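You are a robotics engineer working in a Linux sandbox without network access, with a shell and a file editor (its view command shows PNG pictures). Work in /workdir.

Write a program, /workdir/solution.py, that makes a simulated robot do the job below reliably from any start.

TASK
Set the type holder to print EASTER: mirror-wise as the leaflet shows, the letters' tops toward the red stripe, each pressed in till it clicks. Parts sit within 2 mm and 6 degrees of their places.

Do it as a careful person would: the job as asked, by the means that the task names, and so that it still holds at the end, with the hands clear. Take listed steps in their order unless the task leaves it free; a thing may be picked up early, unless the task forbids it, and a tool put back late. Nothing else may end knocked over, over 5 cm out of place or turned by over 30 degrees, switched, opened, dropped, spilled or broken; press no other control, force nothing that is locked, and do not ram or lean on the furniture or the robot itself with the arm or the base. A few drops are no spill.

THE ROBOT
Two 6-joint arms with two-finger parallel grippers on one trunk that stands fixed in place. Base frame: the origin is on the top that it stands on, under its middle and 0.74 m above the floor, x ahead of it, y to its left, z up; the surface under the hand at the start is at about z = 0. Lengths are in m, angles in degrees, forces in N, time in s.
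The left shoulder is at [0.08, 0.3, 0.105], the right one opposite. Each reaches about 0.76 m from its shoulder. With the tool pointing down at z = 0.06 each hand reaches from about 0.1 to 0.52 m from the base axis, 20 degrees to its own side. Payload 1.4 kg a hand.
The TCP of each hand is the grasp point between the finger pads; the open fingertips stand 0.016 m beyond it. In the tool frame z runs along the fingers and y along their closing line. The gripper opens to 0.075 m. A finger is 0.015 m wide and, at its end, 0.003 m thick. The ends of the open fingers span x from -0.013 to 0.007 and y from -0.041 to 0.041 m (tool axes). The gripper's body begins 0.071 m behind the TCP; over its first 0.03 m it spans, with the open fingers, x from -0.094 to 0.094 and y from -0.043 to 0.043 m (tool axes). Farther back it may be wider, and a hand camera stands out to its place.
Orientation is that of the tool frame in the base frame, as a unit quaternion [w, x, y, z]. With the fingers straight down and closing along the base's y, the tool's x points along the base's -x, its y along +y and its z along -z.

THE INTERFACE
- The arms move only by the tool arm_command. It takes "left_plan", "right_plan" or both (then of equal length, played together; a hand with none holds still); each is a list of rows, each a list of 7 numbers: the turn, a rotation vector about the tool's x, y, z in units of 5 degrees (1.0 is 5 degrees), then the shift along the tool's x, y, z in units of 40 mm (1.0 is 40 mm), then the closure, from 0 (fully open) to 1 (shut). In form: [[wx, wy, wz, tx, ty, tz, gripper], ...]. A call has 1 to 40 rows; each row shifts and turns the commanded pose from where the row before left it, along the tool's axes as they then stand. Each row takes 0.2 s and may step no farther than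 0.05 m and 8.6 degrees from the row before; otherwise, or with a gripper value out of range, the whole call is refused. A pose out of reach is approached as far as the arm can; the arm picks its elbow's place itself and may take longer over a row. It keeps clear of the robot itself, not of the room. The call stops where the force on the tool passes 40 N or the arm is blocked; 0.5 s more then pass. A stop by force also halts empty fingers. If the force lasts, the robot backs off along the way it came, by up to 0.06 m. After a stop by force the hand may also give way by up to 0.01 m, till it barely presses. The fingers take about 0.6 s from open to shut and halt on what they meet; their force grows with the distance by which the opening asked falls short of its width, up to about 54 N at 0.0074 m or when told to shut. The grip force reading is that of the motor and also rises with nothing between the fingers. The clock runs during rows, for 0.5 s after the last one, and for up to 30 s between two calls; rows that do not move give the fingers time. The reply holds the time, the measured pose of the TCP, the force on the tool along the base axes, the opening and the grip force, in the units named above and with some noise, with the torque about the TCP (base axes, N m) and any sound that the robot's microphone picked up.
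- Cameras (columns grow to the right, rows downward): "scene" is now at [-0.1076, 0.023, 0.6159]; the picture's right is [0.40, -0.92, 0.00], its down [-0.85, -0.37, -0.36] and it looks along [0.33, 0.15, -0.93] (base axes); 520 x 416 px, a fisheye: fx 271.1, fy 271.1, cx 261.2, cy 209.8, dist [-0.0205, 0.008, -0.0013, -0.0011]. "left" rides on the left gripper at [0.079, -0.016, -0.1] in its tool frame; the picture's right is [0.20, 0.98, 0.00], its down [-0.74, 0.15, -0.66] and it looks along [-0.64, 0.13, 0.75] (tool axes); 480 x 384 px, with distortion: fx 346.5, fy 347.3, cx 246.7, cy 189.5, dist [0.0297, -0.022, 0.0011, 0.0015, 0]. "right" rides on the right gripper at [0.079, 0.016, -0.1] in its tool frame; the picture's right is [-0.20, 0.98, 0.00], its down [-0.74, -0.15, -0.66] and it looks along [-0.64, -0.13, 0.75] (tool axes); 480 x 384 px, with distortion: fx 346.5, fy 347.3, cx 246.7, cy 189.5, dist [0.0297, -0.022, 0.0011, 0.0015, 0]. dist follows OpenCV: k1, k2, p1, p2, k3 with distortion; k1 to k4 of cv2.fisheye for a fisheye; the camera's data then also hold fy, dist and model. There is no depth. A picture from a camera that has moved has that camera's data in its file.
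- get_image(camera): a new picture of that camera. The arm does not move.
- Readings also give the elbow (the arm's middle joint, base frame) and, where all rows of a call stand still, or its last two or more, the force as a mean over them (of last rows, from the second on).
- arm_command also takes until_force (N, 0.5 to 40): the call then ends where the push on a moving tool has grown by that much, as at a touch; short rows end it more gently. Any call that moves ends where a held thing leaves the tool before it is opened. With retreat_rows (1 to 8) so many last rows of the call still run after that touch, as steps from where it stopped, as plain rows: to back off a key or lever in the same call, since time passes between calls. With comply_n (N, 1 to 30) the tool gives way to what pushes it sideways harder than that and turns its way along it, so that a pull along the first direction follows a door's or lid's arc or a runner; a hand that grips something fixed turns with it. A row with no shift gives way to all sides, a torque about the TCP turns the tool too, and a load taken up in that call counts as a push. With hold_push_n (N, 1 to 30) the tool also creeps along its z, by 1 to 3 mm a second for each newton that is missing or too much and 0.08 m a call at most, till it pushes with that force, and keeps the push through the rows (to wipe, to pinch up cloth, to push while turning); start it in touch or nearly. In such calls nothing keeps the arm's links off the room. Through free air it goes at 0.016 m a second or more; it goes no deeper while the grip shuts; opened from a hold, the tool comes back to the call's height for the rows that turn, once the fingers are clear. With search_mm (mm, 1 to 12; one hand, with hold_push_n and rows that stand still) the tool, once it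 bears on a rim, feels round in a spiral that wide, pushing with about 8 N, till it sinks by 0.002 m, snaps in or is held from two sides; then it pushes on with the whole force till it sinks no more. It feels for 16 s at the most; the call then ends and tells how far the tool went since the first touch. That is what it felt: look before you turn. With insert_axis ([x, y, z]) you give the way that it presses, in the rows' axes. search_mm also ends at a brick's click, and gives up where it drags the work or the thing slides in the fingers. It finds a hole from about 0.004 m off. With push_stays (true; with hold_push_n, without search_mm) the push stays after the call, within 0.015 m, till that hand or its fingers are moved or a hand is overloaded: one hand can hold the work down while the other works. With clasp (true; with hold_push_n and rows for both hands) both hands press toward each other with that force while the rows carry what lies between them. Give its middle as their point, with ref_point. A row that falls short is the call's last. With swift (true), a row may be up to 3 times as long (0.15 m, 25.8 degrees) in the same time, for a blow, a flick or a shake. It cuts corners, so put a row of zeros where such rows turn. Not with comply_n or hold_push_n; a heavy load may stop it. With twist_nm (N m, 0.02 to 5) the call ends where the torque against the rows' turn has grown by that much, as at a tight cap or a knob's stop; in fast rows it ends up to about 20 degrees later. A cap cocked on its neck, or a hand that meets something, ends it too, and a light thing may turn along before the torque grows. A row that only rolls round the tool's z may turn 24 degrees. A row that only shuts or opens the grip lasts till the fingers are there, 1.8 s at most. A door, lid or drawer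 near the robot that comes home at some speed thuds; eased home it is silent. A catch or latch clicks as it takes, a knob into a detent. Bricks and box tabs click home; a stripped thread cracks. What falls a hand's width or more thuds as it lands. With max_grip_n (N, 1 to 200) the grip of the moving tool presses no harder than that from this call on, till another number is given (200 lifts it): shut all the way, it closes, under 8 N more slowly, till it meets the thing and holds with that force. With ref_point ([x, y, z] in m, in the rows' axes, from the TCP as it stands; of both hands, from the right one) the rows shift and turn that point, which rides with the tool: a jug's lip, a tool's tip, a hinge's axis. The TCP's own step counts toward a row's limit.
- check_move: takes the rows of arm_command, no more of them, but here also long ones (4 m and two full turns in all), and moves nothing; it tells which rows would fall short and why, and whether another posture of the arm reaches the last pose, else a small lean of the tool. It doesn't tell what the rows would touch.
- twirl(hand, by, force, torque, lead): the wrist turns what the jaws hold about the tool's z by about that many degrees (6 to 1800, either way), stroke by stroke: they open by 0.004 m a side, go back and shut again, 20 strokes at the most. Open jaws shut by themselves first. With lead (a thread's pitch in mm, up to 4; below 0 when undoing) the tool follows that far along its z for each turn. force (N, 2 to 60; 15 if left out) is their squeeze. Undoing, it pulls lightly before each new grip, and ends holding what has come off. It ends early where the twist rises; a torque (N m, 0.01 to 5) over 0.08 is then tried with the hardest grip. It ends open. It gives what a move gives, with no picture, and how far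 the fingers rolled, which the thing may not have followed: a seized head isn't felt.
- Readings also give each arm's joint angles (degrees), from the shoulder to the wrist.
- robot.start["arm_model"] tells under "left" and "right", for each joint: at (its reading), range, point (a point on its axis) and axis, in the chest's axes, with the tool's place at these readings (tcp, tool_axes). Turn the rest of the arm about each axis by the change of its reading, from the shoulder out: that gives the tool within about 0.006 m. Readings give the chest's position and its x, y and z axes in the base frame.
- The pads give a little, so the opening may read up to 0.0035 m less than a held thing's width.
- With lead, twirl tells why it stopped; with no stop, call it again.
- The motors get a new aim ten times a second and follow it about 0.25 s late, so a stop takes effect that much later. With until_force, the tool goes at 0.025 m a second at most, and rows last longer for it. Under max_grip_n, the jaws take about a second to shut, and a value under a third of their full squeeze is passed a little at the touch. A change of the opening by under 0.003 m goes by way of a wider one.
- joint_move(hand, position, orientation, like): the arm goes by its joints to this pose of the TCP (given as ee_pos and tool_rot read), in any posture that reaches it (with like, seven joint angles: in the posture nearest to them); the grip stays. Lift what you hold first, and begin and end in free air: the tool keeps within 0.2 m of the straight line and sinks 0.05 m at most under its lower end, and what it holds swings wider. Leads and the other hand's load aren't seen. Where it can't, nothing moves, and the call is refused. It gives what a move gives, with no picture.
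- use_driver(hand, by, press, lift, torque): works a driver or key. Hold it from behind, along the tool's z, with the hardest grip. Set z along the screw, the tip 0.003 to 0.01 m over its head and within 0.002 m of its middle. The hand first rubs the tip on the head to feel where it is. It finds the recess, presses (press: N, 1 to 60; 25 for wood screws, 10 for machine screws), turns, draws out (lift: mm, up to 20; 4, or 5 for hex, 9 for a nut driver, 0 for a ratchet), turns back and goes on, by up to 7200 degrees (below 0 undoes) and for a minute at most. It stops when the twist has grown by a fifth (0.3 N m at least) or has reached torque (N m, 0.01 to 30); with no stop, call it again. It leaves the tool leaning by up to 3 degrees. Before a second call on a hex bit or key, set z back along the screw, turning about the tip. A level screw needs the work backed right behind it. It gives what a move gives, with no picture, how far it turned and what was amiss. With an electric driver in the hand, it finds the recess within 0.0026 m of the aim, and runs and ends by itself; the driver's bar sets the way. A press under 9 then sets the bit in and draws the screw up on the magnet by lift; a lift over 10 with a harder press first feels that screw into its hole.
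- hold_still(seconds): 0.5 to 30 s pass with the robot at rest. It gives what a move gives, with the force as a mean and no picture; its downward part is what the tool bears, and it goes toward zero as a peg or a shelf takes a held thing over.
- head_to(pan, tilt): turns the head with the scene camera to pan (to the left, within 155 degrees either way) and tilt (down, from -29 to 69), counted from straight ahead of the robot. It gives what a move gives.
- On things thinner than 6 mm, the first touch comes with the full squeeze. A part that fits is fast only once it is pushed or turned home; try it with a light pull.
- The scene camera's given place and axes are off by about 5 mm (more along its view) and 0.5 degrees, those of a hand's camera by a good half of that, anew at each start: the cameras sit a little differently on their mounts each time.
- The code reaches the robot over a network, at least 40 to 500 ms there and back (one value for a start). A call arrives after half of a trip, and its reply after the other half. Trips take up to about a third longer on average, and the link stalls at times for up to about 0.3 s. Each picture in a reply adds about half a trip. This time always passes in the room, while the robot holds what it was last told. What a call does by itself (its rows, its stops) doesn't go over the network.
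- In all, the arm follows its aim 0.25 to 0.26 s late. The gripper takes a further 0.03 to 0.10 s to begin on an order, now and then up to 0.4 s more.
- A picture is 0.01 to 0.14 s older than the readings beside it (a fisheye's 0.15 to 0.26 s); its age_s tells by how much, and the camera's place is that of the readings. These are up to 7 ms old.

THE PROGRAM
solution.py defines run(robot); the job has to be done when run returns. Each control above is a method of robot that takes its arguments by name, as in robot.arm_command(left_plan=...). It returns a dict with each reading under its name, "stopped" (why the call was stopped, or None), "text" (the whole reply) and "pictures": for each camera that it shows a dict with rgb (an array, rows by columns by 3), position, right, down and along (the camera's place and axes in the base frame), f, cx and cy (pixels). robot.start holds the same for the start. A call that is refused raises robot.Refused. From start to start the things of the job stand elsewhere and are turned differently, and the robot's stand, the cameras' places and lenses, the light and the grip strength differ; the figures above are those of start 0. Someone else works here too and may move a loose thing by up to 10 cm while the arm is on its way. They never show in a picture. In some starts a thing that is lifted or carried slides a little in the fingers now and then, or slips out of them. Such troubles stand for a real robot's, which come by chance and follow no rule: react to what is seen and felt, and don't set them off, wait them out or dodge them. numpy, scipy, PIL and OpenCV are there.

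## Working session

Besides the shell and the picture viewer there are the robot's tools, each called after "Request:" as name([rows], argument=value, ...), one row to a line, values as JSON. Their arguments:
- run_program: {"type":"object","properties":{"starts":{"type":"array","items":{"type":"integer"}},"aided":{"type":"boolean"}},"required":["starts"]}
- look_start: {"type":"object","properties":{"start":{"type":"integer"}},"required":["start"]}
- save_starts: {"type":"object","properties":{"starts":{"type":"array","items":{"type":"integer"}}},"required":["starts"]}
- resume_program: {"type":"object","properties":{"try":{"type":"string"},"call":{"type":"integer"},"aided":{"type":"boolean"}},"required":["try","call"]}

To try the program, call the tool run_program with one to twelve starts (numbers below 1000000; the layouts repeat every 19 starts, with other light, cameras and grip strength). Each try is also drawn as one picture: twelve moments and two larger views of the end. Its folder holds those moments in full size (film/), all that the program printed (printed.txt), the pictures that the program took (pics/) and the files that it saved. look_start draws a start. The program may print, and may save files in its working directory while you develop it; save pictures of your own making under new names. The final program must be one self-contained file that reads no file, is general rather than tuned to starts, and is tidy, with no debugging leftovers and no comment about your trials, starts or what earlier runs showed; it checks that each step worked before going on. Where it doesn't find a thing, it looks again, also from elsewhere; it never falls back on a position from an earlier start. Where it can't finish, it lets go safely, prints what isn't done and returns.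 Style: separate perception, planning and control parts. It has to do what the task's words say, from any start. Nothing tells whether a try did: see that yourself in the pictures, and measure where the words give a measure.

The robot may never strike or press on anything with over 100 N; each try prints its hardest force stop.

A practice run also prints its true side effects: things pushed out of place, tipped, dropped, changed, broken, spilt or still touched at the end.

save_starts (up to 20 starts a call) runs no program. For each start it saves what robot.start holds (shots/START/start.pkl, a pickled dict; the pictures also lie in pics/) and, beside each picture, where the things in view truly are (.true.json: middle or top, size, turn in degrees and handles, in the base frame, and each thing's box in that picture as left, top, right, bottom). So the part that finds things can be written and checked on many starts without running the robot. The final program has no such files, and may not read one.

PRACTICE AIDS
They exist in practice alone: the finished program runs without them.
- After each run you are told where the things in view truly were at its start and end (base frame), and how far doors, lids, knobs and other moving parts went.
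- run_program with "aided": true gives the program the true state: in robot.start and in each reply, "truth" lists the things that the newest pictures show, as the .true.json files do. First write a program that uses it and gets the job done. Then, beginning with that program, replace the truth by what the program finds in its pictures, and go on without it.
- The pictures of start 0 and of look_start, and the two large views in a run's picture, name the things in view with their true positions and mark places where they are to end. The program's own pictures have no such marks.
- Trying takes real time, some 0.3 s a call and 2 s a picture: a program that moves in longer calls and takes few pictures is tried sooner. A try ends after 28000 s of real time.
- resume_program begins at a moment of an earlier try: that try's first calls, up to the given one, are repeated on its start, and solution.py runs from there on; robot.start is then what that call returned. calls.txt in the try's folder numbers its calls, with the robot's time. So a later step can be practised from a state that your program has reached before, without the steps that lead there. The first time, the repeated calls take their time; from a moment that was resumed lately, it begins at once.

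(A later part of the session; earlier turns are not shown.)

```bash
cd /workdir; cat dev/p5*.py; cat dev/p2*.py
```

```text
# ======================================================================================
# The arms' errors.
# ======================================================================================


class Arm:
    """Where an arm truly is at its readings.

    Sightings of the holder teach it the joints' offsets and sag, how the camera sits on its mount
    and where the arm's foot stands.
    """

    # The usual size of each of these errors, and that of a sighting's noise.
    SPREAD = np.r_[[3] * 6, [5] * 6, np.radians([0.3] * 3), [3 * MM] * 3, np.radians([1] * 3), [8 * MM] * 3]
    NOISE = np.r_[np.radians([0.3] * 3), [0.8 * MM] * 3]
    WEIGHT = np.array([-40, 0, -130]) * MM  # the hand's centre of mass in the tool's frame

    def __init__(self, kinematics, mount):
        self.kinematics, self.mount = kinematics, mount
        self.tool_in_camera = inverse(mount)
        self.errors = np.zeros(len(self.SPREAD))
        self.sightings = []

    def droop(self, joints, errors):
        """How far the joints truly are beyond their readings."""
        links = self.kinematics.links(joints)
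        weight = apply(links[-1] @ self.kinematics.tool, self.WEIGHT)
        levers = [np.sum(np.cross(weight - apply(link, point), -Z) * (link[..., :3, :3] @ axis), -1)
                  for link, point, axis in zip(links, self.kinematics.points, self.kinematics.axes)]
        return errors[:6] + errors[6:12] * np.stack(levers, -1)

    def camera(self, joints, errors=None):
        errors = self.errors if errors is None else errors
        flange = self.kinematics.forward(joints + self.droop(joints, errors))
        return twist_pose(errors[18:]) @ flange @ self.mount @ twist_pose(errors[12:18])

    def tool(self, joints):
        return self.camera(joints) @ self.tool_in_camera

    def joints(self, tool):
        """The readings at which the tool truly has this pose."""
        held = self.mount @ twist_pose(self.errors[12:18]) @ self.tool_in_camera
        true = self.kinematics.solve(inverse(twist_pose(self.errors[18:])) @ tool @ inverse(held))
        return true - self.droop(true - self.droop(true, self.errors), self.errors)

    def margin(self, tool):
        return self.kinematics.margin(self.joints(tool))

    def learn(self, joints, holder, seen):
        """Takes in a sighting of the holder; gives how badly the sightings agree (1 is usual)."""
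        self.sightings.append((joints, inverse(holder), seen))
        all_joints, backs, seens = map(np.array, zip(*self.sightings))

        def misses(scaled):
            twists = pose_twist(backs @ self.camera(all_joints, scaled * self.SPREAD) @ seens)
            return np.r_[(twists / self.NOISE).ravel(), scaled]

        solution = least_squares(misses, self.errors / self.SPREAD, max_nfev=6)
        self.errors = solution.x * self.SPREAD
        return np.sqrt(2 * solution.cost / (6 * len(self.sightings)))

    def unlearn(self):
        self.errors, self.sightings = np.zeros_like(self.errors), []

    def points(self, joints, opening, load=None):
        """Points on the hand, its camera and its wrist, and on a block at load in the tool's frame."""
        camera = apply(inverse(self.tool_in_camera), box_grid(*CAMERA_BODY, (3, 3, 2)))
        riding = [hand_points(round(opening, 3)), camera]
        if load is not None:
            riding.append(apply(load, box_grid(-BLOCK_HALF, BLOCK_HALF, (3, 3, 2))))
        kinematics = self.kinematics
        outward, up = unit(kinematics.points[[4, 3]] - kinematics.wrist)
        wrist = kinematics.wrist + box_grid(*WRIST_BODY, (4, 2, 2)) @ [outward, np.cross(up, outward), up]
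        link = twist_pose(self.errors[18:]) @ kinematics.links(joints + self.droop(joints, self.errors))[3]
        return np.concatenate([apply(self.tool(joints), np.concatenate(riding)), apply(link, wrist)], -2)

    def fixtures(self):
        return [(twist_pose(self.errors[18:]) @ pose, half) for pose, half in ROBOT_BOXES]
# ======================================================================================
# The shapes of the things and of the hand.
# ======================================================================================


@dataclass
class Edges:
    """Points on an object's edges; cue names the picture channel that rises toward inward, or is "any"."""

    points: np.ndarray
    along: np.ndarray
    inward: np.ndarray
    cue: np.ndarray

    def __add__(self, other):
        return Edges(*(np.concatenate(pair) for pair in zip(vars(self).values(), vars(other).values())))

    def __getitem__(self, chosen):
        return Edges(*(values[chosen] for values in vars(self).values()))

    def shifted(self, offset):
        return Edges(self.points + offset, self.along, self.inward, self.cue)


def joined(parts):
    return functools.reduce(Edges.__add__, parts)


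def line_edges(start, end, inward, cue, spacing=1.5 * MM, trim=1.0 * MM):
    start, end = np.asarray(start, float), np.asarray(end, float)
    length, along = np.linalg.norm(end - start), unit(end - start)
    steps = np.linspace(trim, length - trim, max(2, int(length / spacing)))
    count = (len(steps), 1)
    return Edges(start + steps[:, None] * along, np.tile(along, count), np.tile(inward, count),
                 np.full(len(steps), cue, "U8"))


def rectangle_edges(centre, half_size, cue, sign=1, spacing=1.5 * MM):
    """A level rectangle whose cue is higher inside (sign 1) or outside (sign -1)."""
    corners = centre + np.array([[1, 1, 0], [-1, 1, 0], [-1, -1, 0], [1, -1, 0]]) * [*half_size, 0]
    return joined(line_edges(a, b, sign * unit(centre - (a + b) / 2), cue, spacing)
                  for a, b in zip(corners, np.roll(corners, -1, 0)))


# The holder's frame: origin in the middle of its top, y toward the red stripe, z up.
WORD = "EASTER"
HOLDER_HALF = np.array([95, 28]) * MM
HOLDER_HEIGHT = 22 * MM
BOARD_THICKNESS = 6 * MM
BOARD_HALF = np.array([280, 120]) * MM
HOLDER_TOP = BOARD_THICKNESS + HOLDER_HEIGHT
SLOT_HALF = np.array([11.4, 14.4]) * MM
SLOT_DEPTH = 8 * MM
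STRIPE_MIDDLE = np.array([0, 21.6, 0.1]) * MM
STRIPE_HALF = np.array([81, 3.5]) * MM
# Type is set from right to left, so that its print reads from left to right.
SLOT_MIDDLES = np.array([[27 * MM * ((len(WORD) - 1) / 2 - i), 0, 0] for i in range(len(WORD))])

STRIPE_EDGES = rectangle_edges(STRIPE_MIDDLE, STRIPE_HALF, "red", spacing=2 * MM)
HOLDER_EDGES = (STRIPE_EDGES + rectangle_edges(np.zeros(3), HOLDER_HALF, "light", spacing=2.5 * MM)
                + joined(rectangle_edges(middle, SLOT_HALF, "light", -1, 2.5 * MM) for middle in SLOT_MIDDLES))

BOARD_EDGES = (rectangle_edges(np.zeros(3), BOARD_HALF, "grey", spacing=8 * MM)
               + rectangle_edges(np.zeros(3), BOARD_HALF, "dark", spacing=16 * MM))

# The leaflet's frame: origin in the middle of its foot, y toward its back.
LEAFLET_SIZE = np.array([420, 297]) * MM
LEAFLET_LEAN = 63
LEAFLET_FOOT = [((-0.21, 0, 0), (0.21, 0, 0), Y), ((-0.21, 0, 0), (-0.22, 0.07, 0), X),
                ((0.21, 0, 0), (0.22, 0.07, 0), -X)]
LEAFLET_EDGES = joined(line_edges(*line, cue, spacing=8 * MM) for cue in ("grey", "light") for line in LEAFLET_FOOT)

# A block's frame: origin in its middle, y toward the letter's top, z out of the letter's face.
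BLOCK_HALF = np.array([11, 14, 13.5]) * MM
BODY_BOX = (-BLOCK_HALF, np.array([11, 14, 10.55]) * MM)
PAD_BOX = (np.array([-10, -13, 10.55]) * MM, np.array([10, 13, 12.85]) * MM)
GLYPH_TOP = 13.65 * MM
STROKE_RADIUS = 1.4 * MM
BODY_ROUNDING = 0.5 * MM
BLOCK_CORNERS = box_corners(-BLOCK_HALF, BLOCK_HALF)
ROUGH_BLOCK_HALF = np.array([22, 22, 15]) * MM
# The six ways to rest, upright first.
RESTING = [np.eye(4), turn(Y, 90), turn(Y, -90), turn(X, 90), turn(X, -90), turn(Y, 180)]
LEANING = [turn(axis, angle) @ rest for rest in RESTING for axis in (X, Y) for angle in (-28, 28)]
# Body colours as log(red / green) and log(green / blue). Y and P are spare letters.
BODY_CHROMA = {"E": (0.17, 0.90), "A": (0.42, -0.14), "S": (-0.35, -0.30), "T": (-0.50, 0.63),
               "R": (0.25, -0.43), "Y": (0.88, 0.05), "P": (0.57, 0.57)}
WOOD_CHROMA = np.array([0.22, 0.39])


def arc(centre, radii, start, end):
    angles = np.radians(np.linspace(start, end, 20))
    return [tuple(point) for point in centre + radii * np.c_[np.cos(angles), np.sin(angles)]]


# The middle lines of the mirrored letters, in mm.
GLYPHS = {
    "E": [[(-5, 9), (5, 9), (5, -9), (-5, -9)], [(5, 0), (-3.3, 0)]],
    "A": [[(-6.5, -9), (0, 9), (6.5, -9)], [(-4.5, -3.5), (4.5, -3.5)]],
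    "S": [arc((0, 4.5), (5.1, 4.5), 152, -90) + arc((0, -4.5), (5.1, 4.5), 90, 332)[1:]],
    "T": [[(-6.3, 9), (6.3, 9)], [(0, 9), (0, -9)]],
    "R": [[(5, -9), (5, 9)] + arc((-0.3, 4.2), (5.2, 4.8), 90, 270) + [(5, -0.6)], [(0, -0.6), (-6, -9)]],
    "Y": [[(-6, 9), (0, 0), (6, 9)], [(0, 0), (0, -9)]],
    "P": [[(5, -9), (5, 9)] + arc((-0.3, 4), (5.2, 5), 90, 270) + [(5, -1)]],
}
TURNABLE = "S"  # reads the same after half a turn
UNKNOWN = "?"  # the letter of a block whose colour did not show


def stroke_offsets(letter, points):
    """The way from the nearest middle line of a letter to each point."""
    lines = [np.array(stroke) * MM for stroke in GLYPHS[letter]]
    starts = np.concatenate([line[:-1] for line in lines])
    runs = np.concatenate([np.diff(line, axis=0) for line in lines])
    offsets = points[:, None] - starts
    offsets = offsets - np.clip(np.sum(offsets * runs, 2) / np.sum(runs * runs, 1), 0, 1)[..., None] * runs
    return offsets[np.arange(len(points)), np.argmin(np.linalg.norm(offsets, axis=2), 1)]


@functools.cache
def glyph_outline(letter):
    """Points on a letter's outline and their outward normals."""
    grid = np.stack(np.meshgrid(*(np.arange(-half, half, 0.1 * MM) for half in PAD_BOX[1][:2])), -1)
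    inked = np.linalg.norm(stroke_offsets(letter, grid.reshape(-1, 2)), axis=1) < STROKE_RADIUS
    contours = cv2.findContours(inked.reshape(grid.shape[:2]).astype(np.uint8), cv2.RETR_LIST,
                                cv2.CHAIN_APPROX_NONE)[0]
    columns, rows = np.concatenate([contour[::9, 0] for contour in contours]).T
    offsets = stroke_offsets(letter, grid[rows, columns])
    points = grid[rows, columns] - offsets + STROKE_RADIUS * unit(offsets)
    return np.pad(points, ((0, 0), (0, 1))), np.pad(unit(offsets), ((0, 0), (0, 1)))


@functools.cache
def glyph_probes(letter):
    """Pairs of points across a letter's outline: the ones on the letter, and the ones beside it."""
    points, normals = glyph_outline(letter)
    pairs = points + (GLYPH_TOP - 0.4 * MM) * Z + np.multiply.outer([-1.1 * MM, 1.3 * MM], normals)
    return pairs[:, np.linalg.norm(stroke_offsets(letter, pairs[1, :, :2]), axis=1) > STROKE_RADIUS + MM]


def glyph_edges(letter, eye):
    """The outline of the raised letter as it is seen from a point in the block's frame."""
    points, normals = glyph_outline(letter)
    heights = np.where(normals @ eye > 0, PAD_BOX[1][2], GLYPH_TOP)
    return Edges(points + heights[:, None] * Z, np.cross(normals, Z), -normals, np.full(len(points), "dark", "U8"))


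def face_shown(pose):
    """The cosine of the angle under which a camera sees the letter of a block at this pose."""
    return unit(inverse(pose)[:3, 3] - GLYPH_TOP * Z)[2]


def body_lines(letter, eye):
    """The outline and the creases of the coloured body, as seen from a point in the block's frame."""
    middle, half = np.mean(BODY_BOX, 0), (BODY_BOX[1] - BODY_BOX[0]) / 2
    for along, first, second in ((X, Y, Z), (Y, X, Z), (Z, X, Y)):
        for a, b in itertools.product((first, -first), (second, -second)):
            point = middle + (a + b) * half
            facing = unit(eye - point) @ np.array([a, b]).T
            if facing[1] > 0 and b[2] > 0:
                continue
            if facing.prod() < 0:
                outward = unit(np.cross(along, eye - point))
                outward, cue = outward * np.sign(outward @ (a + b)), letter
            elif facing.min() > 0.2:
                outward, cue = unit(a + b), "any"
            else:
                continue
            point = point + BODY_ROUNDING * (outward - a - b)
            yield line_edges(point - along * half, point + along * half, -outward, cue, trim=2 * MM)


def pad_lines(letter, eye):
    """The edges of the pale pad under the letter, as seen from a point in the block's frame."""
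    half = PAD_BOX[1]
    for outward, along in ((X, Y), (-X, Y), (Y, X), (-Y, X)):
        top, foot = (outward + Z) * half, outward * half + Z * PAD_BOX[0]
        side_shown, top_shown = unit(eye - top) @ np.array([outward, Z]).T
        if side_shown > 0.15 and eye[2] > foot[2]:
            yield line_edges(foot - along * half, foot + along * half, outward, letter)
        if side_shown > 0.5 and -0.7 * side_shown < top_shown < 0.2:
            yield line_edges(top - along * half, top + along * half, -Z, "any", spacing=MM)
        if side_shown < 0 and top_shown > 0.25:
            yield line_edges(top - along * half, top + along * half, -outward, "light")


def block_edges(letter, pose):
    """The edges that a camera sees of a block at this pose in its frame."""
    eye = inverse(pose)[:3, 3]
    lines = [*body_lines(letter, eye), *pad_lines(letter, eye)]
    if face_shown(pose) > 0.25:
        lines.append(glyph_edges(letter, eye))
    return joined(lines)


def half_height(pose):
    """How far a block at this pose reaches below its middle."""
    return np.abs(pose[..., 2, :3]) @ BLOCK_HALF


def rested(pose):
    """A block's pose set flat on its lowest face, unless the block clearly leans."""
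    tilt = np.cross(unit(pose[:3, :3] @ np.round(pose[2, :3])), Z)
    angle = np.degrees(np.arcsin(np.linalg.norm(tilt)))
    return turn(unit(tilt), angle, pose[:3, 3]) @ pose if angle < 7 else pose


def seated_pose(holder, slot):
    return holder @ shift(SLOT_MIDDLES[slot] + (BLOCK_HALF[2] - SLOT_DEPTH) * Z)


# A finger as cross-sections (z, least x, most x, inner y, outer y), y counted from its pad.
FINGER_SECTIONS = np.array([[16, -6, 7, 0, 3], [8, -13, 7, 0, 4], [-11, -36, 7, 0, 7.5],
                            [-48, -85, 8, 3, 27], [-62, -90, 8, 5, 27]]) * MM
FINGER_TIP = FINGER_SECTIONS[0, 0]
FULL_OPENING = 75 * MM
# The points of the open fingers that their camera sees outermost.
FINGER_APEXES = np.array([[6.5, 39.2, 15.8], [6.5, -39.2, 15.8]]) * MM
HAND_BODY = (np.array([-90, -46, -100]) * MM, np.array([12, 46, -62]) * MM)
CAMERA_BODY = (np.array([-14, -14, -18]) * MM, np.array([14, 14, 2]) * MM)
WRIST_BODY = (np.array([-40, -35, -35]) * MM, np.array([115, 35, 90]) * MM)  # outward, sideways, up
# The robot's own fixed parts as boxes: the head's pole with its foot, and each arm's plate and turntable.
ROBOT_BOXES = [(shift([0, y, 0]) @ shift(x * X), np.array(half) * MM) for x, y, half in (
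    (0, 0, (28, 28, 700)), (0, 0, (45, 45, 50)), (0.06, 0.3, (36, 100, 12)), (0.06, -0.3, (36, 100, 12)),
    (0.06, 0.3, (40, 40, 140)), (0.06, -0.3, (40, 40, 140)))]


def finger_parts(opening):
    """The corners of convex pieces that make up both fingers, in the tool's frame."""
    parts = []
    for side in (1, -1):
        rings = [[[x, side * (opening / 2 + y), z] for x in (back, front) for y in (inner, outer)]
                 for z, back, front, inner, outer in FINGER_SECTIONS]
        parts += [np.array(lower + upper) for lower, upper in zip(rings, rings[1:])]
    return parts


@functools.cache
def hand_points(opening):
    """Points all over the edges of the fingers and of the gripper's body, in the tool's frame."""
    heights = np.r_[np.linspace(16, -11, 7), np.linspace(-17, -62, 7)] * MM
    sections = [np.interp(-heights, -FINGER_SECTIONS[:, 0], column) for column in FINGER_SECTIONS.T]
    fingers = [[x, side * (opening / 2 + y), z] for z, back, front, inner, outer in zip(*sections)
               for x in (back, front) for y in (inner, outer) for side in (1, -1)]
    return np.r_[fingers, box_grid(*HAND_BODY, (5, 6, 2))]


# ======================================================================================
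# What is known of the table.
# ======================================================================================


@dataclass(eq=False)
class Block:
    """A loose block. It is exact once a hand has seen it close up, and read if its letter showed."""

    letter: str
    pose: np.ndarray
    exact: bool = False
    read: bool = False
    quality: float = 0.0

    @property
    def place(self):
        return self.pose[:3, 3]


@dataclass
class World:
    """The poses of the holder, the board and the leaflet, the loose blocks and the filled slots."""

    holder: np.ndarray = None
    board: np.ndarray = None
    leaflet: np.ndarray = None
    blocks: list = field(default_factory=list)
    filled: set = field(default_factory=set)

    def supports(self):
        """The things on which a block may lie, as boxes: (pose of the middle, half size)."""
        boxes = [(shift(-Z), np.array([3, 3, 1]))]
        for top, half, height in ((self.board, BOARD_HALF, BOARD_THICKNESS), (self.holder, HOLDER_HALF, HOLDER_HEIGHT)):
            if top is not None:
                boxes.append((top @ shift(-height / 2 * Z), np.r_[half, height / 2]))
        return boxes + [(seated_pose(self.holder, slot), BLOCK_HALF) for slot in self.filled]

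    def is_in_work_area(self, place):
        return level_distance(place, self.holder[:3, 3]) < 0.5

    def outskirts(self):
        """The bench behind the work area and to its sides, where other things may stand or lean, as boxes."""
        x, y, half_width = (0.24, 0, 0.42) if self.holder is None else (*self.holder[:2, 3], 0.62)
        corners = [shift([x + 0.4, -1, 0])]
        corners += [shift([x + 0.07, edge, 0]) @ turn(Y, 25) for edge in (y + half_width, y - half_width - 2)]
        return [(corner @ shift([1, 1, 0]), np.ones(3)) for corner in corners]

    def obstacles(self, without=None):
        """All that a hand must keep clear of, as boxes."""
        boxes = self.supports() + self.outskirts()
        boxes += [(block.pose, BLOCK_HALF if block.exact else ROUGH_BLOCK_HALF)
                  for block in self.blocks if block is not without]
        if self.leaflet is not None:
            half = np.r_[LEAFLET_SIZE / 2, 50 * MM]
            boxes.append((self.leaflet @ turn(X, LEAFLET_LEAN) @ shift(half * [0, 1, -1]), half + 10 * MM))
        return boxes

    def floor_height(self, points):
        """The height of the highest support at each point."""
        return np.max([np.all(np.abs(apply(inverse(pose), points))[..., :2] < half[:2], -1) * (pose[2, 3] + half[2])
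                       for pose, half in self.supports()], 0)

    def note(self, block):
        """Puts a block that was seen in place of what was thought to lie there."""
        self.forget(block.place, 20 * MM)
        self.blocks = [other for other in self.blocks if other.exact or other.letter != block.letter
                       or np.linalg.norm(other.place - block.place) > 35 * MM] + [block]

    def forget(self, place, radius):
        self.blocks = [block for block in self.blocks if level_distance(block.place, place) > radius]


def clearances(boxes, points):
    """How far each cloud of points (the last two axes) keeps off each box."""
    points, gaps = np.swapaxes(points, -1, -2).astype(np.float32), []
    for pose, half in boxes:
        back = inverse(pose).astype(np.float32)
        outside = np.abs(back[:3, :3] @ points + back[:3, 3:]) - np.float32(half)[:, None]
        gaps.append(outside.max(-2).min(-1))
    return np.stack(gaps, -1)
```

```bash
cd /workdir; cat dev/t40.py; python3 dev/t40.py | head -60; cat dev/mkresume.py; cat dev/resume.py; cat dev/build.sh; cat dev/probe.py
```

```text
import sys; sys.path.insert(0,'/workdir/dev')
from t14 import *
arms,w=setup(11); w.filled={0,1,2}
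w.blocks=[b for b in w.blocks if b.letter in 'YPR' or (b.letter=='E' and b.place[1]>0)]
b=Block('T',shift([.028,-.086,.011])@turn(Z,14)@RESTING[1],True,True); w.blocks.append(b)
p=Planner(w,arms,'T',3,b.place,b); g=sorted(p.grasps(b),key=lambda o:o[0])
print(len(g))
for c,s,G,up in g: print('%.1f'%c,s,desc(b.pose@G),arms[s].joints(b.pose@G).round())
arm=arms['right']
for yaw in range(-16,230,15):
    row=''
    for pitch in PITCHES:
        T=tool_pose(b.place,yaw,pitch)@shift(-FINGER_TIP*Z); j=arm.joints(T)
        m=min(arm.kinematics.margin(j),arm.margin(shift(HOVER*Z)@T))
        gap=clearances(p.boxes+arm.fixtures(),arm.points(j,0.042)) if m>-80 else np.array([np.nan])
        row+='%4.0f/%3.0f:%-2d '%(m,gap.min()*1e3 if m>-80 else 0,gap.argmin()-len(p.boxes))
    print('%4d'%yaw,row)
29
5.6 left (0.04,-0.08 y14 p30) [ 75.  28. 103.  49.  60.  89.]
5.6 right (0.04,-0.08 y14 p30) [ 69.  13. 126.  59.  66.  51.]
5.8 left (0.04,-0.08 y-166 p-45) [ 80.  25. 102.  49.  45. -84.]
6.2 left (0.04,-0.08 y-166 p-38) [ 84.  24. 101.  50.  53. -81.]
6.3 left (0.03,-0.08 y14 p22) [ 78.  26. 102.  51.  68.  92.]
6.3 right (0.03,-0.08 y14 p22) [ 73.   7. 128.  57.  71.  57.]
6.7 left (0.03,-0.09 y14 p-7) [ 92.  27.  92.  63.  97. 106.]
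6.7 right (0.03,-0.09 y14 p0) [ 87.  -6. 133.  53.  90.  73.]
6.7 right (0.03,-0.09 y14 p7) [ 82.  -2. 132.  54.  83.  68.]
6.7 left (0.03,-0.09 y14 p7) [85. 25. 98. 56. 83. 99.]
6.8 right (0.02,-0.09 y-166 p15) [122.  -2. 134.  53. 104. -72.]
6.8 left (0.02,-0.09 y-166 p15) [106.  40.  77.  71. 103. -59.]
6.8 left (0.03,-0.09 y14 p0) [ 88.  26.  95.  59.  90. 102.]
6.8 right (0.02,-0.09 y-166 p22) [127.   2. 133.  53. 111. -66.]
6.9 left (0.03,-0.09 y-166 p7) [104.  36.  82.  66.  97. -62.]
7.1 left (0.02,-0.09 y14 p-15) [ 95.  30.  88.  67. 104. 110.]
7.2 left (0.03,-0.08 y14 p15) [ 81.  25. 100.  53.  75.  96.]
7.2 right (0.03,-0.08 y14 p15) [ 77.   2. 130.  55.  77.  62.]
7.2 left (0.03,-0.09 y-166 p0) [101.  32.  86.  62.  90. -65.]
7.2 left (0.02,-0.09 y-166 p22) [109.  45.  72.  76. 109. -55.]
7.3 right (0.02,-0.09 y-166 p30) [131.   8. 132.  55. 117. -60.]
7.4 right (0.03,-0.09 y-166 p7) [116.  -6. 135.  53.  97. -78.]
7.6 right (0.03,-0.10 y104 p-38) [ 96. -39. 159.  23.  85.  -7.]
7.8 left (0.02,-0.09 y14 p-23) [ 99.  33.  84.  72. 111. 114.]
7.9 left (0.03,-0.09 y-166 p-7) [ 97.  29.  90.  59.  83. -68.]
8.0 right (0.02,-0.09 y14 p-38) [118.  -2. 132.  60. 126. 108.]
8.2 right (0.03,-0.10 y104 p-45) [ 94. -49. 165.  19.  83.  -7.]
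8.5 left (0.03,-0.08 y-166 p-15) [ 94.  26.  93.  56.  76. -71.]
8.7 right (0.02,-0.09 y14 p-15) [100.  -9. 134.  53. 105.  86.]
 -16  -25/ -8:1   -19/ -6:1   -12/-14:0    -5/-15:0     2/ -5:0     8/ -9:0    15/  5:1    21/  6:1    28/  8:1    31/  8:1    32/  8:-14 
  -1  -13/ -3:1    -5/  0:1     2/ -6:0    10/-16:0    17/ -3:0    24/ -4:0    27/  5:1    28/  5:1    28/  5:1    27/  6:1    27/  6:1  
  14    1/  6:-14   10/  6:1    18/ -8:0    25/ -7:0    27/  2:0    27/ -9:0    27/  7:1    26/  7:1    25/  6:1    23/  4:1    21/  3:1  
  29   19/  6:-14   28/  3:0    30/  0:0    31/-16:0    30/  1:0    29/-14:0    27/  1:1    25/  1:1    22/  0:1    19/  2:1    16/  2:0  
  44   27/  6:-14   29/  4:0    32/ -6:0    35/-12:0    34/ -2:0    31/-19:0    28/ -6:1    24/ -7:1    20/ -7:1    16/ -5:1    11/ -5:1  
  59   19/  6:-14   24/  3:0    28/-21:0    33/-13:0    36/-10:0    32/-22:0    28/-14:0    23/-12:1    18/-18:1    13/-17:1     8/-16:1  
  74   13/  6:-14   19/  7:-14   25/-14:0    31/ -7:0    37/-19:0    33/-25:0    28/-22:0    22/-24:0    17/-21:0    11/-22:1     5/-31:1  
  89   10/  6:-14   17/  7:-14   23/  3:0    30/ -0:0    36/-10:0    34/-22:0    28/-24:0    22/-22:0    16/-25:0    10/-24:0     4/-29:1  
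 104   10/  6:-14   16/  7:-14   23/ -3:0    30/-12:0    36/ -9:0    34/-16:0    28/-25:0    22/-20:0    16/-25:0     9/-25:0     3/-29:1  
 119   12/  6:-14   18/  7:-14   24/-12:0    30/-23:0    37/-11:0    33/-16:0    28/-21:0    22/-23:0    16/-21:0    10/-23:0     5/-29:1  
 134   18/  6:-14   22/  7:-14   27/  5:0    32/-17:0    37/-13:0    33/-22:0    28/-21:0    23/-25:0    18/-23:0    12/-25:0     7/-31:1  
 149   25/  6:-14   28/  3:0    31/ -4:0    34/-14:0    34/-18:0    31/-16:0    28/-21:0    24/-16:0    19/-16:0    15/-22:1    10/-25:1  
 164   25/  6:-14   31/  5:0    32/  1:0    32/ -9:0    31/-12:0    30/ -2:0    27/-25:0    25/ -6:1    22/-10:1    18/-11:1    15/-12:1  
 179    6/  1:-12   15/  7:-14   23/  7:-14   27/ -5:0    28/ -8:0    28/ -1:0    27/-14:0    26/  0:1    24/  0:1    22/  4:1    20/  4:1  
 194  -10/  1:-12   -1/  4:1     6/  0:1    14/ -8:0    21/ -4:0    26/ -1:0    27/ -5:0    27/  6:0    27/  7:1    26/  8:1    25/  7:1  
 209  -22/ -5:1   -15/ -5:1    -8/ -3:1    -1/-12:0     6/-11:0    12/ -5:0    19/-11:0    26/  9:1    30/  9:1    30/  9:-14   31/  8:-14 
 224  -33/-10:1   -27/ -6:1   -21/ -3:1   -16/-12:0    -9/-14:0    -3/ -6:0     3/-19:0    10/  9:0    16/  9:-14   23/  9:-14   26/  8:-14 
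import sys,pickle,numpy as np
st=pickle.load(open(f'/workdir/shots/{sys.argv[1]}/start.pkl','rb'))
model={s:{k:np.array(v).tolist() for k,v in m.items()} for s,m in st['arm_model'].items() if s in ('left','right')}
open('/workdir/dev/resume.py','w').write(f'''MODEL={model!r}
_init=Spy.__init__
def _i(s,r):
    _init(s,r); x=r.hold_still(seconds=0.5)
    s.start={{**x,'arm_model':MODEL,'pictures':{{k:r.get_image(camera=k)['pictures'][k] for k in ('left','right')}}}}
Spy.__init__=_i
_j=Job.__init__
def _ji(j,r):
    _j(j,r); j.world.filled|=set({sys.argv[2]})
Job.__init__=_ji
def _run(j):
    j.set_letter({sys.argv[3]}); print('filled',j.world.filled)
Job.run=_run
Job.SETBACKS_PER_LETTER={sys.argv[4]}
''')
MODEL={'left': {'at': [0.35, 25.73, 0.0, 75.88, 79.82, 89.71, 0.33], 'range': [[-148.0, 173.0], [-88.0, 118.0], [0.0, 0.0], [2.0, 175.0], [-88.0, 88.0], [2.0, 178.0], [-118.0, 118.0]], 'point': [[0.06, 0.3, -0.0409], [0.08, 0.2999, 0.0], [0.08, 0.2999, 0.0], [0.1946, 0.2991, 0.2379], [0.4467, 0.2976, 0.2473], [0.4843, 0.2974, 0.1723], [0.4439, 0.2974, 0.138]], 'axis': [[0.0, 0.0, -1.0], [0.0062, 1.0, 0.0], [0.0, 0.0, 0.0], [0.0062, 1.0, 0.0], [0.0062, 1.0, 0.0], [0.9997, -0.0062, -0.025], [0.025, 0.005, 0.9997]], 'slides': [False, False, False, False, False, False, False], 'tcp': [0.3967, 0.2968, 0.0082], 'tool_axes': [[-0.9997, 0.0004, 0.025], [0.0003, 1.0, -0.005], [-0.025, -0.005, -0.9997]]}, 'right': {'at': [11.95, 25.97, 0.0, 73.91, 81.66, 89.8, 11.99], 'range': [[-148.0, 173.0], [-88.0, 118.0], [0.0, 0.0], [2.0, 175.0], [-88.0, 88.0], [2.0, 178.0], [-118.0, 118.0]], 'point': [[0.06, -0.3, -0.0409], [0.0796, -0.2958, 0.0], [0.0796, -0.2958, 0.0], [0.1927, -0.2719, 0.2374], [0.4389, -0.2198, 0.2545], [0.4756, -0.2121, 0.1794], [0.436, -0.2203, 0.1452]], 'axis': [[0.0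, 0.0, 1.0], [-0.207, 0.9783, 0.0], [0.0, 0.0, 0.0], [-0.207, 0.9783, 0.0], [-0.207, 0.9783, 0.0], [-0.978, -0.2069, 0.0269], [-0.027, -0.0022, -0.9996]], 'slides': [False, False, False, False, False, False, False], 'tcp': [0.3884, -0.2206, 0.0154], 'tool_axes': [[-0.9996, 0.0008, 0.027], [0.0008, 1.0, -0.0022], [-0.027, -0.0022, -0.9996]]}}
_init=Spy.__init__
def _i(s,r):
    _init(s,r); x=r.hold_still(seconds=0.5)
    s.start={**x,'arm_model':MODEL,'pictures':{k:r.get_image(camera=k)['pictures'][k] for k in ('left','right')}}
Spy.__init__=_i
_j=Job.__init__
def _ji(j,r):
    _j(j,r); j.world.filled|=set([0,1,2])
Job.__init__=_ji
def _run(j):
    j.set_letter(3); print('filled',j.world.filled)
Job.run=_run
Job.SETBACKS_PER_LETTER=1
cd /workdir; python3 - "$@" <<'PY'
import sys,glob
parts=[open(f).read().strip('\n') for f in sorted(glob.glob('dev/p[0-9]_*.py'))]+[open('dev/'+a+'.py').read() for a in sys.argv[1:]]
s='\n\n\n'.join(parts).replace('"""\n\n\nimport','"""\n\nimport')+'\n'
compile(s,'solution.py','exec'); open('solution.py','w').write(s)
PY
def _run(j):
    L=j.lookout; L.survey(); place=np.array([.028,-.086,.011])
    for side in ('right',):
        h=L.use(side); L.world.blocks=[]
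        h.travel(L.world,tool_pose([.12,-.14,.11],45),0.042); arm=h.arm
        dbg('errors',arm.errors[:12],arm.errors[18:]*1e3)
        for roll in (0,):
          for yaw in range(-16,230,15):
            row=''
            for pitch in PITCHES:
                T=tool_pose(place,yaw,pitch)@shift(-FINGER_TIP*Z); q=arm.joints(np.array([shift(0.07*Z)@T,shift(HOVER*Z)@T,T]))
                if arm.kinematics.margin(q).min()<0: row+='   -   '; continue
                mid=q[0].copy(); mid[0]=h.joints[0]
                P=joint_path(arm,[h.joints,mid,q[0]],0.05); P=P[np.linspace(0,len(P)-1,min(len(P),34)).astype(int)]
                rows=h.rows(np.r_[P,q[1:]])
                v=h.robot.r.check_move(**{side+'_plan':rows}); t=v.get(side+' hand would fall short')
                gap=clearances(arm.fixtures(),arm.points(q[2],0.042)).min()*1e3
                m=t and re.search(r'short by ([0-9.]+)',t)
                row+=' %3.0f:%s'%(gap,'ok' if not t else ('%2.0f'%(float(m[1])*1e3) if 'meet' in t else '??'))
                if t and yaw in (14,104) : dbg('     ',len(rows),pitch,t)
            dbg('GRID %4d'%yaw,row)
Job.run=_run
```

```bash
cd /workdir; ls runs/030_start95011 runs/033_start95011; cat runs/030_start95011/printed.txt; cat runs/033_start95011/printed.txt | head -60; sed -n 322,346p dev/p7_control.py
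```

```text
runs/030_start95011:
calls.txt
film
film.png
pics
printed.txt
solution.py

runs/033_start95011:
calls.txt
dbg.txt
film
film.png
log00.pkl
pics
printed.txt
solution.py
start.pkl
Setback with the T: the T slipped out of the fingers
Setback with the T: no hand can take the T
Setback with the T: no hand can take the T
Setback with the T: no hand can take the T
Setback with the T: no hand can take the T
Setback with the T: no hand can take the T
Setback with the T: no hand can take the T
Setback with the T: no hand can take the T
Setback with the T: no hand can take the T
Setback with the T: no hand can take the T
Setback with the T: no hand can take the T
Setback with the T: no hand can take the T
Setback with the T: no hand can take the T
Setback with the T: no hand can take the T
Setback with the T: no hand can take the T
Setback with the T: no hand can take the T
Setback with the T: no hand can take the T
Setback with the T: no hand can take the T
Not done: letter 4 (T), not set.
    def hints(self, letter, near):
        """Ever wider guesses of where a block of this letter lies, each with the looks that it is worth."""
        def by_nearness(poses):
            return sorted(poses, key=lambda pose: level_distance(pose[:3, 3], near))

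        def poses_of(blocks, sought):
            return by_nearness(block.pose for block in blocks if block.letter == sought)

        def likely_poses():
            return poses_of(self.world.blocks, letter) + poses_of(self.world.blocks, UNKNOWN)

        yield from ((pose, 2) for pose in likely_poses())
        self.survey()
        yield from ((pose, 3) for pose in likely_poses())
        for place in by_nearness(map(shift, filter(self.world.is_in_work_area, self.SEARCH_PLACES))):
            hand = self.go_to_see(place, height=OVERVIEW)
            for pose in poses_of(spot_blocks(hand.look(), hand.camera, self.world), letter) if hand else ():
                yield pose, 2

    def find(self, letter, near):
        """A loose block of this letter: where the scene picture has one, else anywhere on the table."""
        for pose, patience in self.hints(letter, near):
            block = self.inspect(pose, letter, patience)
            if block:
                return block
```

```bash
cd /workdir; cat runs/033_start95011/dbg.txt | cut -c1-260 | head -80
```

```text
   tips 1 [344.4 109.3 145.5 147.7] None
   tips 1 [340.8 160.8 147.6 127.1] None
   #3 holder 0.90 310 True
  survey [ -90.6  219.6 -174.8] True True T(38,-94) Y(295,-390) E(342,71) P(200,-325) R(187,-8)
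  CALIBRATE 
   tips 2 [344.4 109.3 145.5 147.7] [ 3.3 -0.8  0.6]
    #7 266s r 15  (224,-177,89 y-45 p0) F [-0.7, -0.2, 0.0] gap 74.8 
    #8 267s r 2  (220,-179,84 y-45 p0) F [0.6, -0.5, -0.5] gap 74.8 
   travel right (221,-178,85 y-45 p0) True [ 0.4 -0.  -0.1  0.1 -1.   0.8]
   tips 3 [344.4 109.3 145.6 147.2] [ 3.3 -0.8  0.7]
   #9 holder 0.91 276 True
   learn 0.41
    #11 274s r 26  (221,-202,83 y90 p0) F [0.1, -0.6, -0.5] gap 74.8 
   travel right (221,-201,85 y90 p0) True [ 0.   0.   0.3  0.2 -0.1  1.7]
   tips 4 [344.4 109.3 145.6 147.2] [ 3.3 -0.8  0.7]
   #12 holder 0.98 447 True
   learn 0.57
    #14 279s r 17  (216,-142,85 y165 p0) F [0.8, 0.4, 0.0] gap 74.8 
   travel right (217,-142,85 y165 p0) True [-0.   0.1 -0.1 -0.8 -0.1  0.2]
   tips 5 [344.2 108.8 143.9 151.9] [ 3.3 -0.8  0.8]
   #15 holder 0.87 339 True
   learn 1.01
    #17 286s r 26  (223,-175,86 y30 p0) F [-0.4, 0.3, -0.3] gap 74.8 
   travel right (223,-175,85 y30 p0) True [-0.2 -0.1 -0.5  0.7  0.  -0.7]
   tips 6 [338.   89.7 140.7 153.4] [ 3.3 -0.8  0.8]
   #18 holder 0.95 383 True
   learn 1.02
    #20 290s r 10  (121,-139,110 y45 p0) F [-0.1, 0.2, 0.4] gap 41.9 
   travel right (120,-140,110 y45 p0) True [ 0.1  0.2  0.2 -1.7  0.2  0.1]
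errors [-1.   0.3  1.2 -0.6  0.7  1.3 -0.  -1.7  2.2  1.1 -0.5  0. ] [-19.5 -15.7   8.3   8.5  -6.6  -2.2]
GRID  -16    -      -      -      -     -2: 7  -7:15   2: 9   3:26   3:26   4:24   5:24
GRID   -1    -      -     -8:11 -24:22  -0: 9  -4:30   3:28   3:27   3:27   2:27   1:26
      27 -45.0 row 20, 21, 22, 23, 24, 25, 26, 27 (row 20: the arm would meet the robot's body; short by 0.012 m and 3.0 degrees; no clear posture reaches the last pose from here)
      24 -37.5 row 18, 19, 20, 21, 22, 23, 24 (row 18: the arm would meet the robot's body; short by 0.024 m and 6.0 degrees; no clear posture reaches the last pose from here)
      22 -30.0 row 19, 20, 21, 22 (row 19: the arm would meet the robot's body; short by 0.021 m and 5.0 degrees; no clear posture reaches the last pose from here)
      19 -22.5 row 17, 18, 19 (row 17: the arm would meet the robot's body; short by 0.02 m and 5.0 degrees; no clear posture reaches the last pose from here)
      18 -15.0 row 17, 18 (row 17: the arm would meet the robot's body; short by 0.012 m and 0.0 degrees; no clear posture reaches the last pose from here)
      16 -7.5 row 16 (row 16: the arm would meet the robot's body; short by 0.028 m and 0.0 degrees; no clear posture reaches the last pose from here)
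      14 0.0 row 14 (row 14: the arm would meet the robot's body; short by 0.028 m and 0.0 degrees; no clear posture reaches the last pose from here)
      12 7.5 row 12 (row 12: the arm would meet the robot's body; short by 0.03 m and 0.0 degrees; no clear posture reaches the last pose from here)
      11 15.0 row 11 (row 11: the arm would meet the robot's body; short by 0.031 m and 0.0 degrees; no clear posture reaches the last pose from here)
      11 22.5 row 11 (row 11: the arm would meet the robot's body; short by 0.033 m and 0.0 degrees; no clear posture reaches the last pose from here)
      10 30.0 row 10 (row 10: the arm would meet the robot's body; short by 0.032 m and 0.0 degrees; no clear posture reaches the last pose from here)
GRID   14    2:12   3:24  -2:21  -9:20   1:12 -10:28   1:28   1:30   2:31   2:33   1:32
GRID   29    5:18  -1:13   3:10 -15:12  -3:31 -16:26  -7:30  -5:31  -6:33  -7:32  -6: 4
GRID   44    9:ok   0:ok  -9:11 -21:19  -9:25 -20:28 -11: 9 -12:13 -14:15 -14:20 -13:24
GRID   59   15:ok   5:ok -12:11 -17:23 -16:32 -18:10 -14:14 -16:20 -17:26 -24:34   -   
GRID   74   20:ok   8:ok -17:ok -11:23 -23:38 -26: 4 -26: 8 -25:10 -25:11 -24:14   -   
GRID   89   13:ok  14:ok  -0:ok  -1:22 -14:14 -25:18 -25:22 -27:24 -22: 3 -26: 5   -   
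      15 -45.0 row 7, 8, 15 (row 7: the arm would meet the robot's body; short by 0.006 m and 7.0 degrees; no clear posture reaches the last pose from here; it does with the tool turned by [-14.0, -4.0, 0.0] degrees about the base axes)
      14 -37.5 row 11, 12, 13, 14 (row 11: the arm would meet the robot's body; short by 0.014 m and 4.0 degrees; no clear posture reaches the last pose from here; it does with the tool turned by [-8.0, -11.0, -7.0] degrees about the base axes)
      12 -15.0 row 10, 11, 12 (row 10: the arm would meet the robot's body; short by 0.022 m and 6.0 degrees; no clear posture reaches the last pose from here; it does with the tool turned by [7.0, 13.0, 3.0] degrees about the base axes)
      11 -7.5 row 8, 9, 10, 11 (row 8: the arm would meet the robot's body; short by 0.006 m and 1.0 degrees; no clear posture reaches the last pose from here; it does with the tool turned by [14.0, 4.0, 0.0] degrees about the base axes)
      11 0.0 row 8, 9, 10, 11 (row 8: the arm would meet the robot's body; short by 0.009 m and 2.0 degrees; no clear posture reaches the last pose from here; it does with the tool turned by [29.0, 8.0, -1.0] degrees about the base axes)
      12 7.5 row 9, 10, 11, 12 (row 9: the arm would meet the robot's body; short by 0.016 m and 4.0 degrees; no clear posture reaches the last pose from here)
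      12 15.0 row 9, 10, 11, 12 (row 9: the arm would meet the robot's body; short by 0.019 m and 5.0 degrees; no clear posture reaches the last pose from here)
      13 22.5 row 10, 11, 12, 13 (row 10: the arm would meet the robot's body; short by 0.021 m and 5.0 degrees; no clear posture reaches the last pose from here)
GRID  104   10: 6  14:14  -3:ok  -3:ok -13:22 -21: 6 -20: 9 -21:16 -20:19 -21:21   -   
GRID  119    9: 4   8: 9 -13:ok -15:ok -16:12 -23:19 -24: 3 -26: 6 -23: 8 -26: 9   -   
GRID  134   11:ok   7:ok  -5:ok -16:30 -20:37 -25:20 -26:26 -25:16 -25: 5 -24: 8   -   
GRID  149    6:ok  -1:ok  -8:11 -16:28 -18:14 -15: 3 -19:16 -13:12 -17:27 -20:23 -26: 4
GRID  164    4:24   0:25  -4:25 -17:28  -6:24  -7:13 -21: 3  -9: 9 -12:27 -12:11 -11: 7
GRID  179    4:32   4:32   2:30  -8:30  -4:29  -9:16 -16: 9  -2:23  -2:27   0:20   1: 6
GRID  194    -      -     -5:32 -15:32  -3:31  -8: 8  -7: 7   3:10   3:11   3:26   4:26
GRID  209    -      -      -      -     -9:31  -6: 5  -3:25   3: 3   6: 8   9:13   9: 6
GRID  224    -      -      -      -      -      -    -11:28   8:ok  11:ok  13:ok  13:ok
cpu 7.298374874
```

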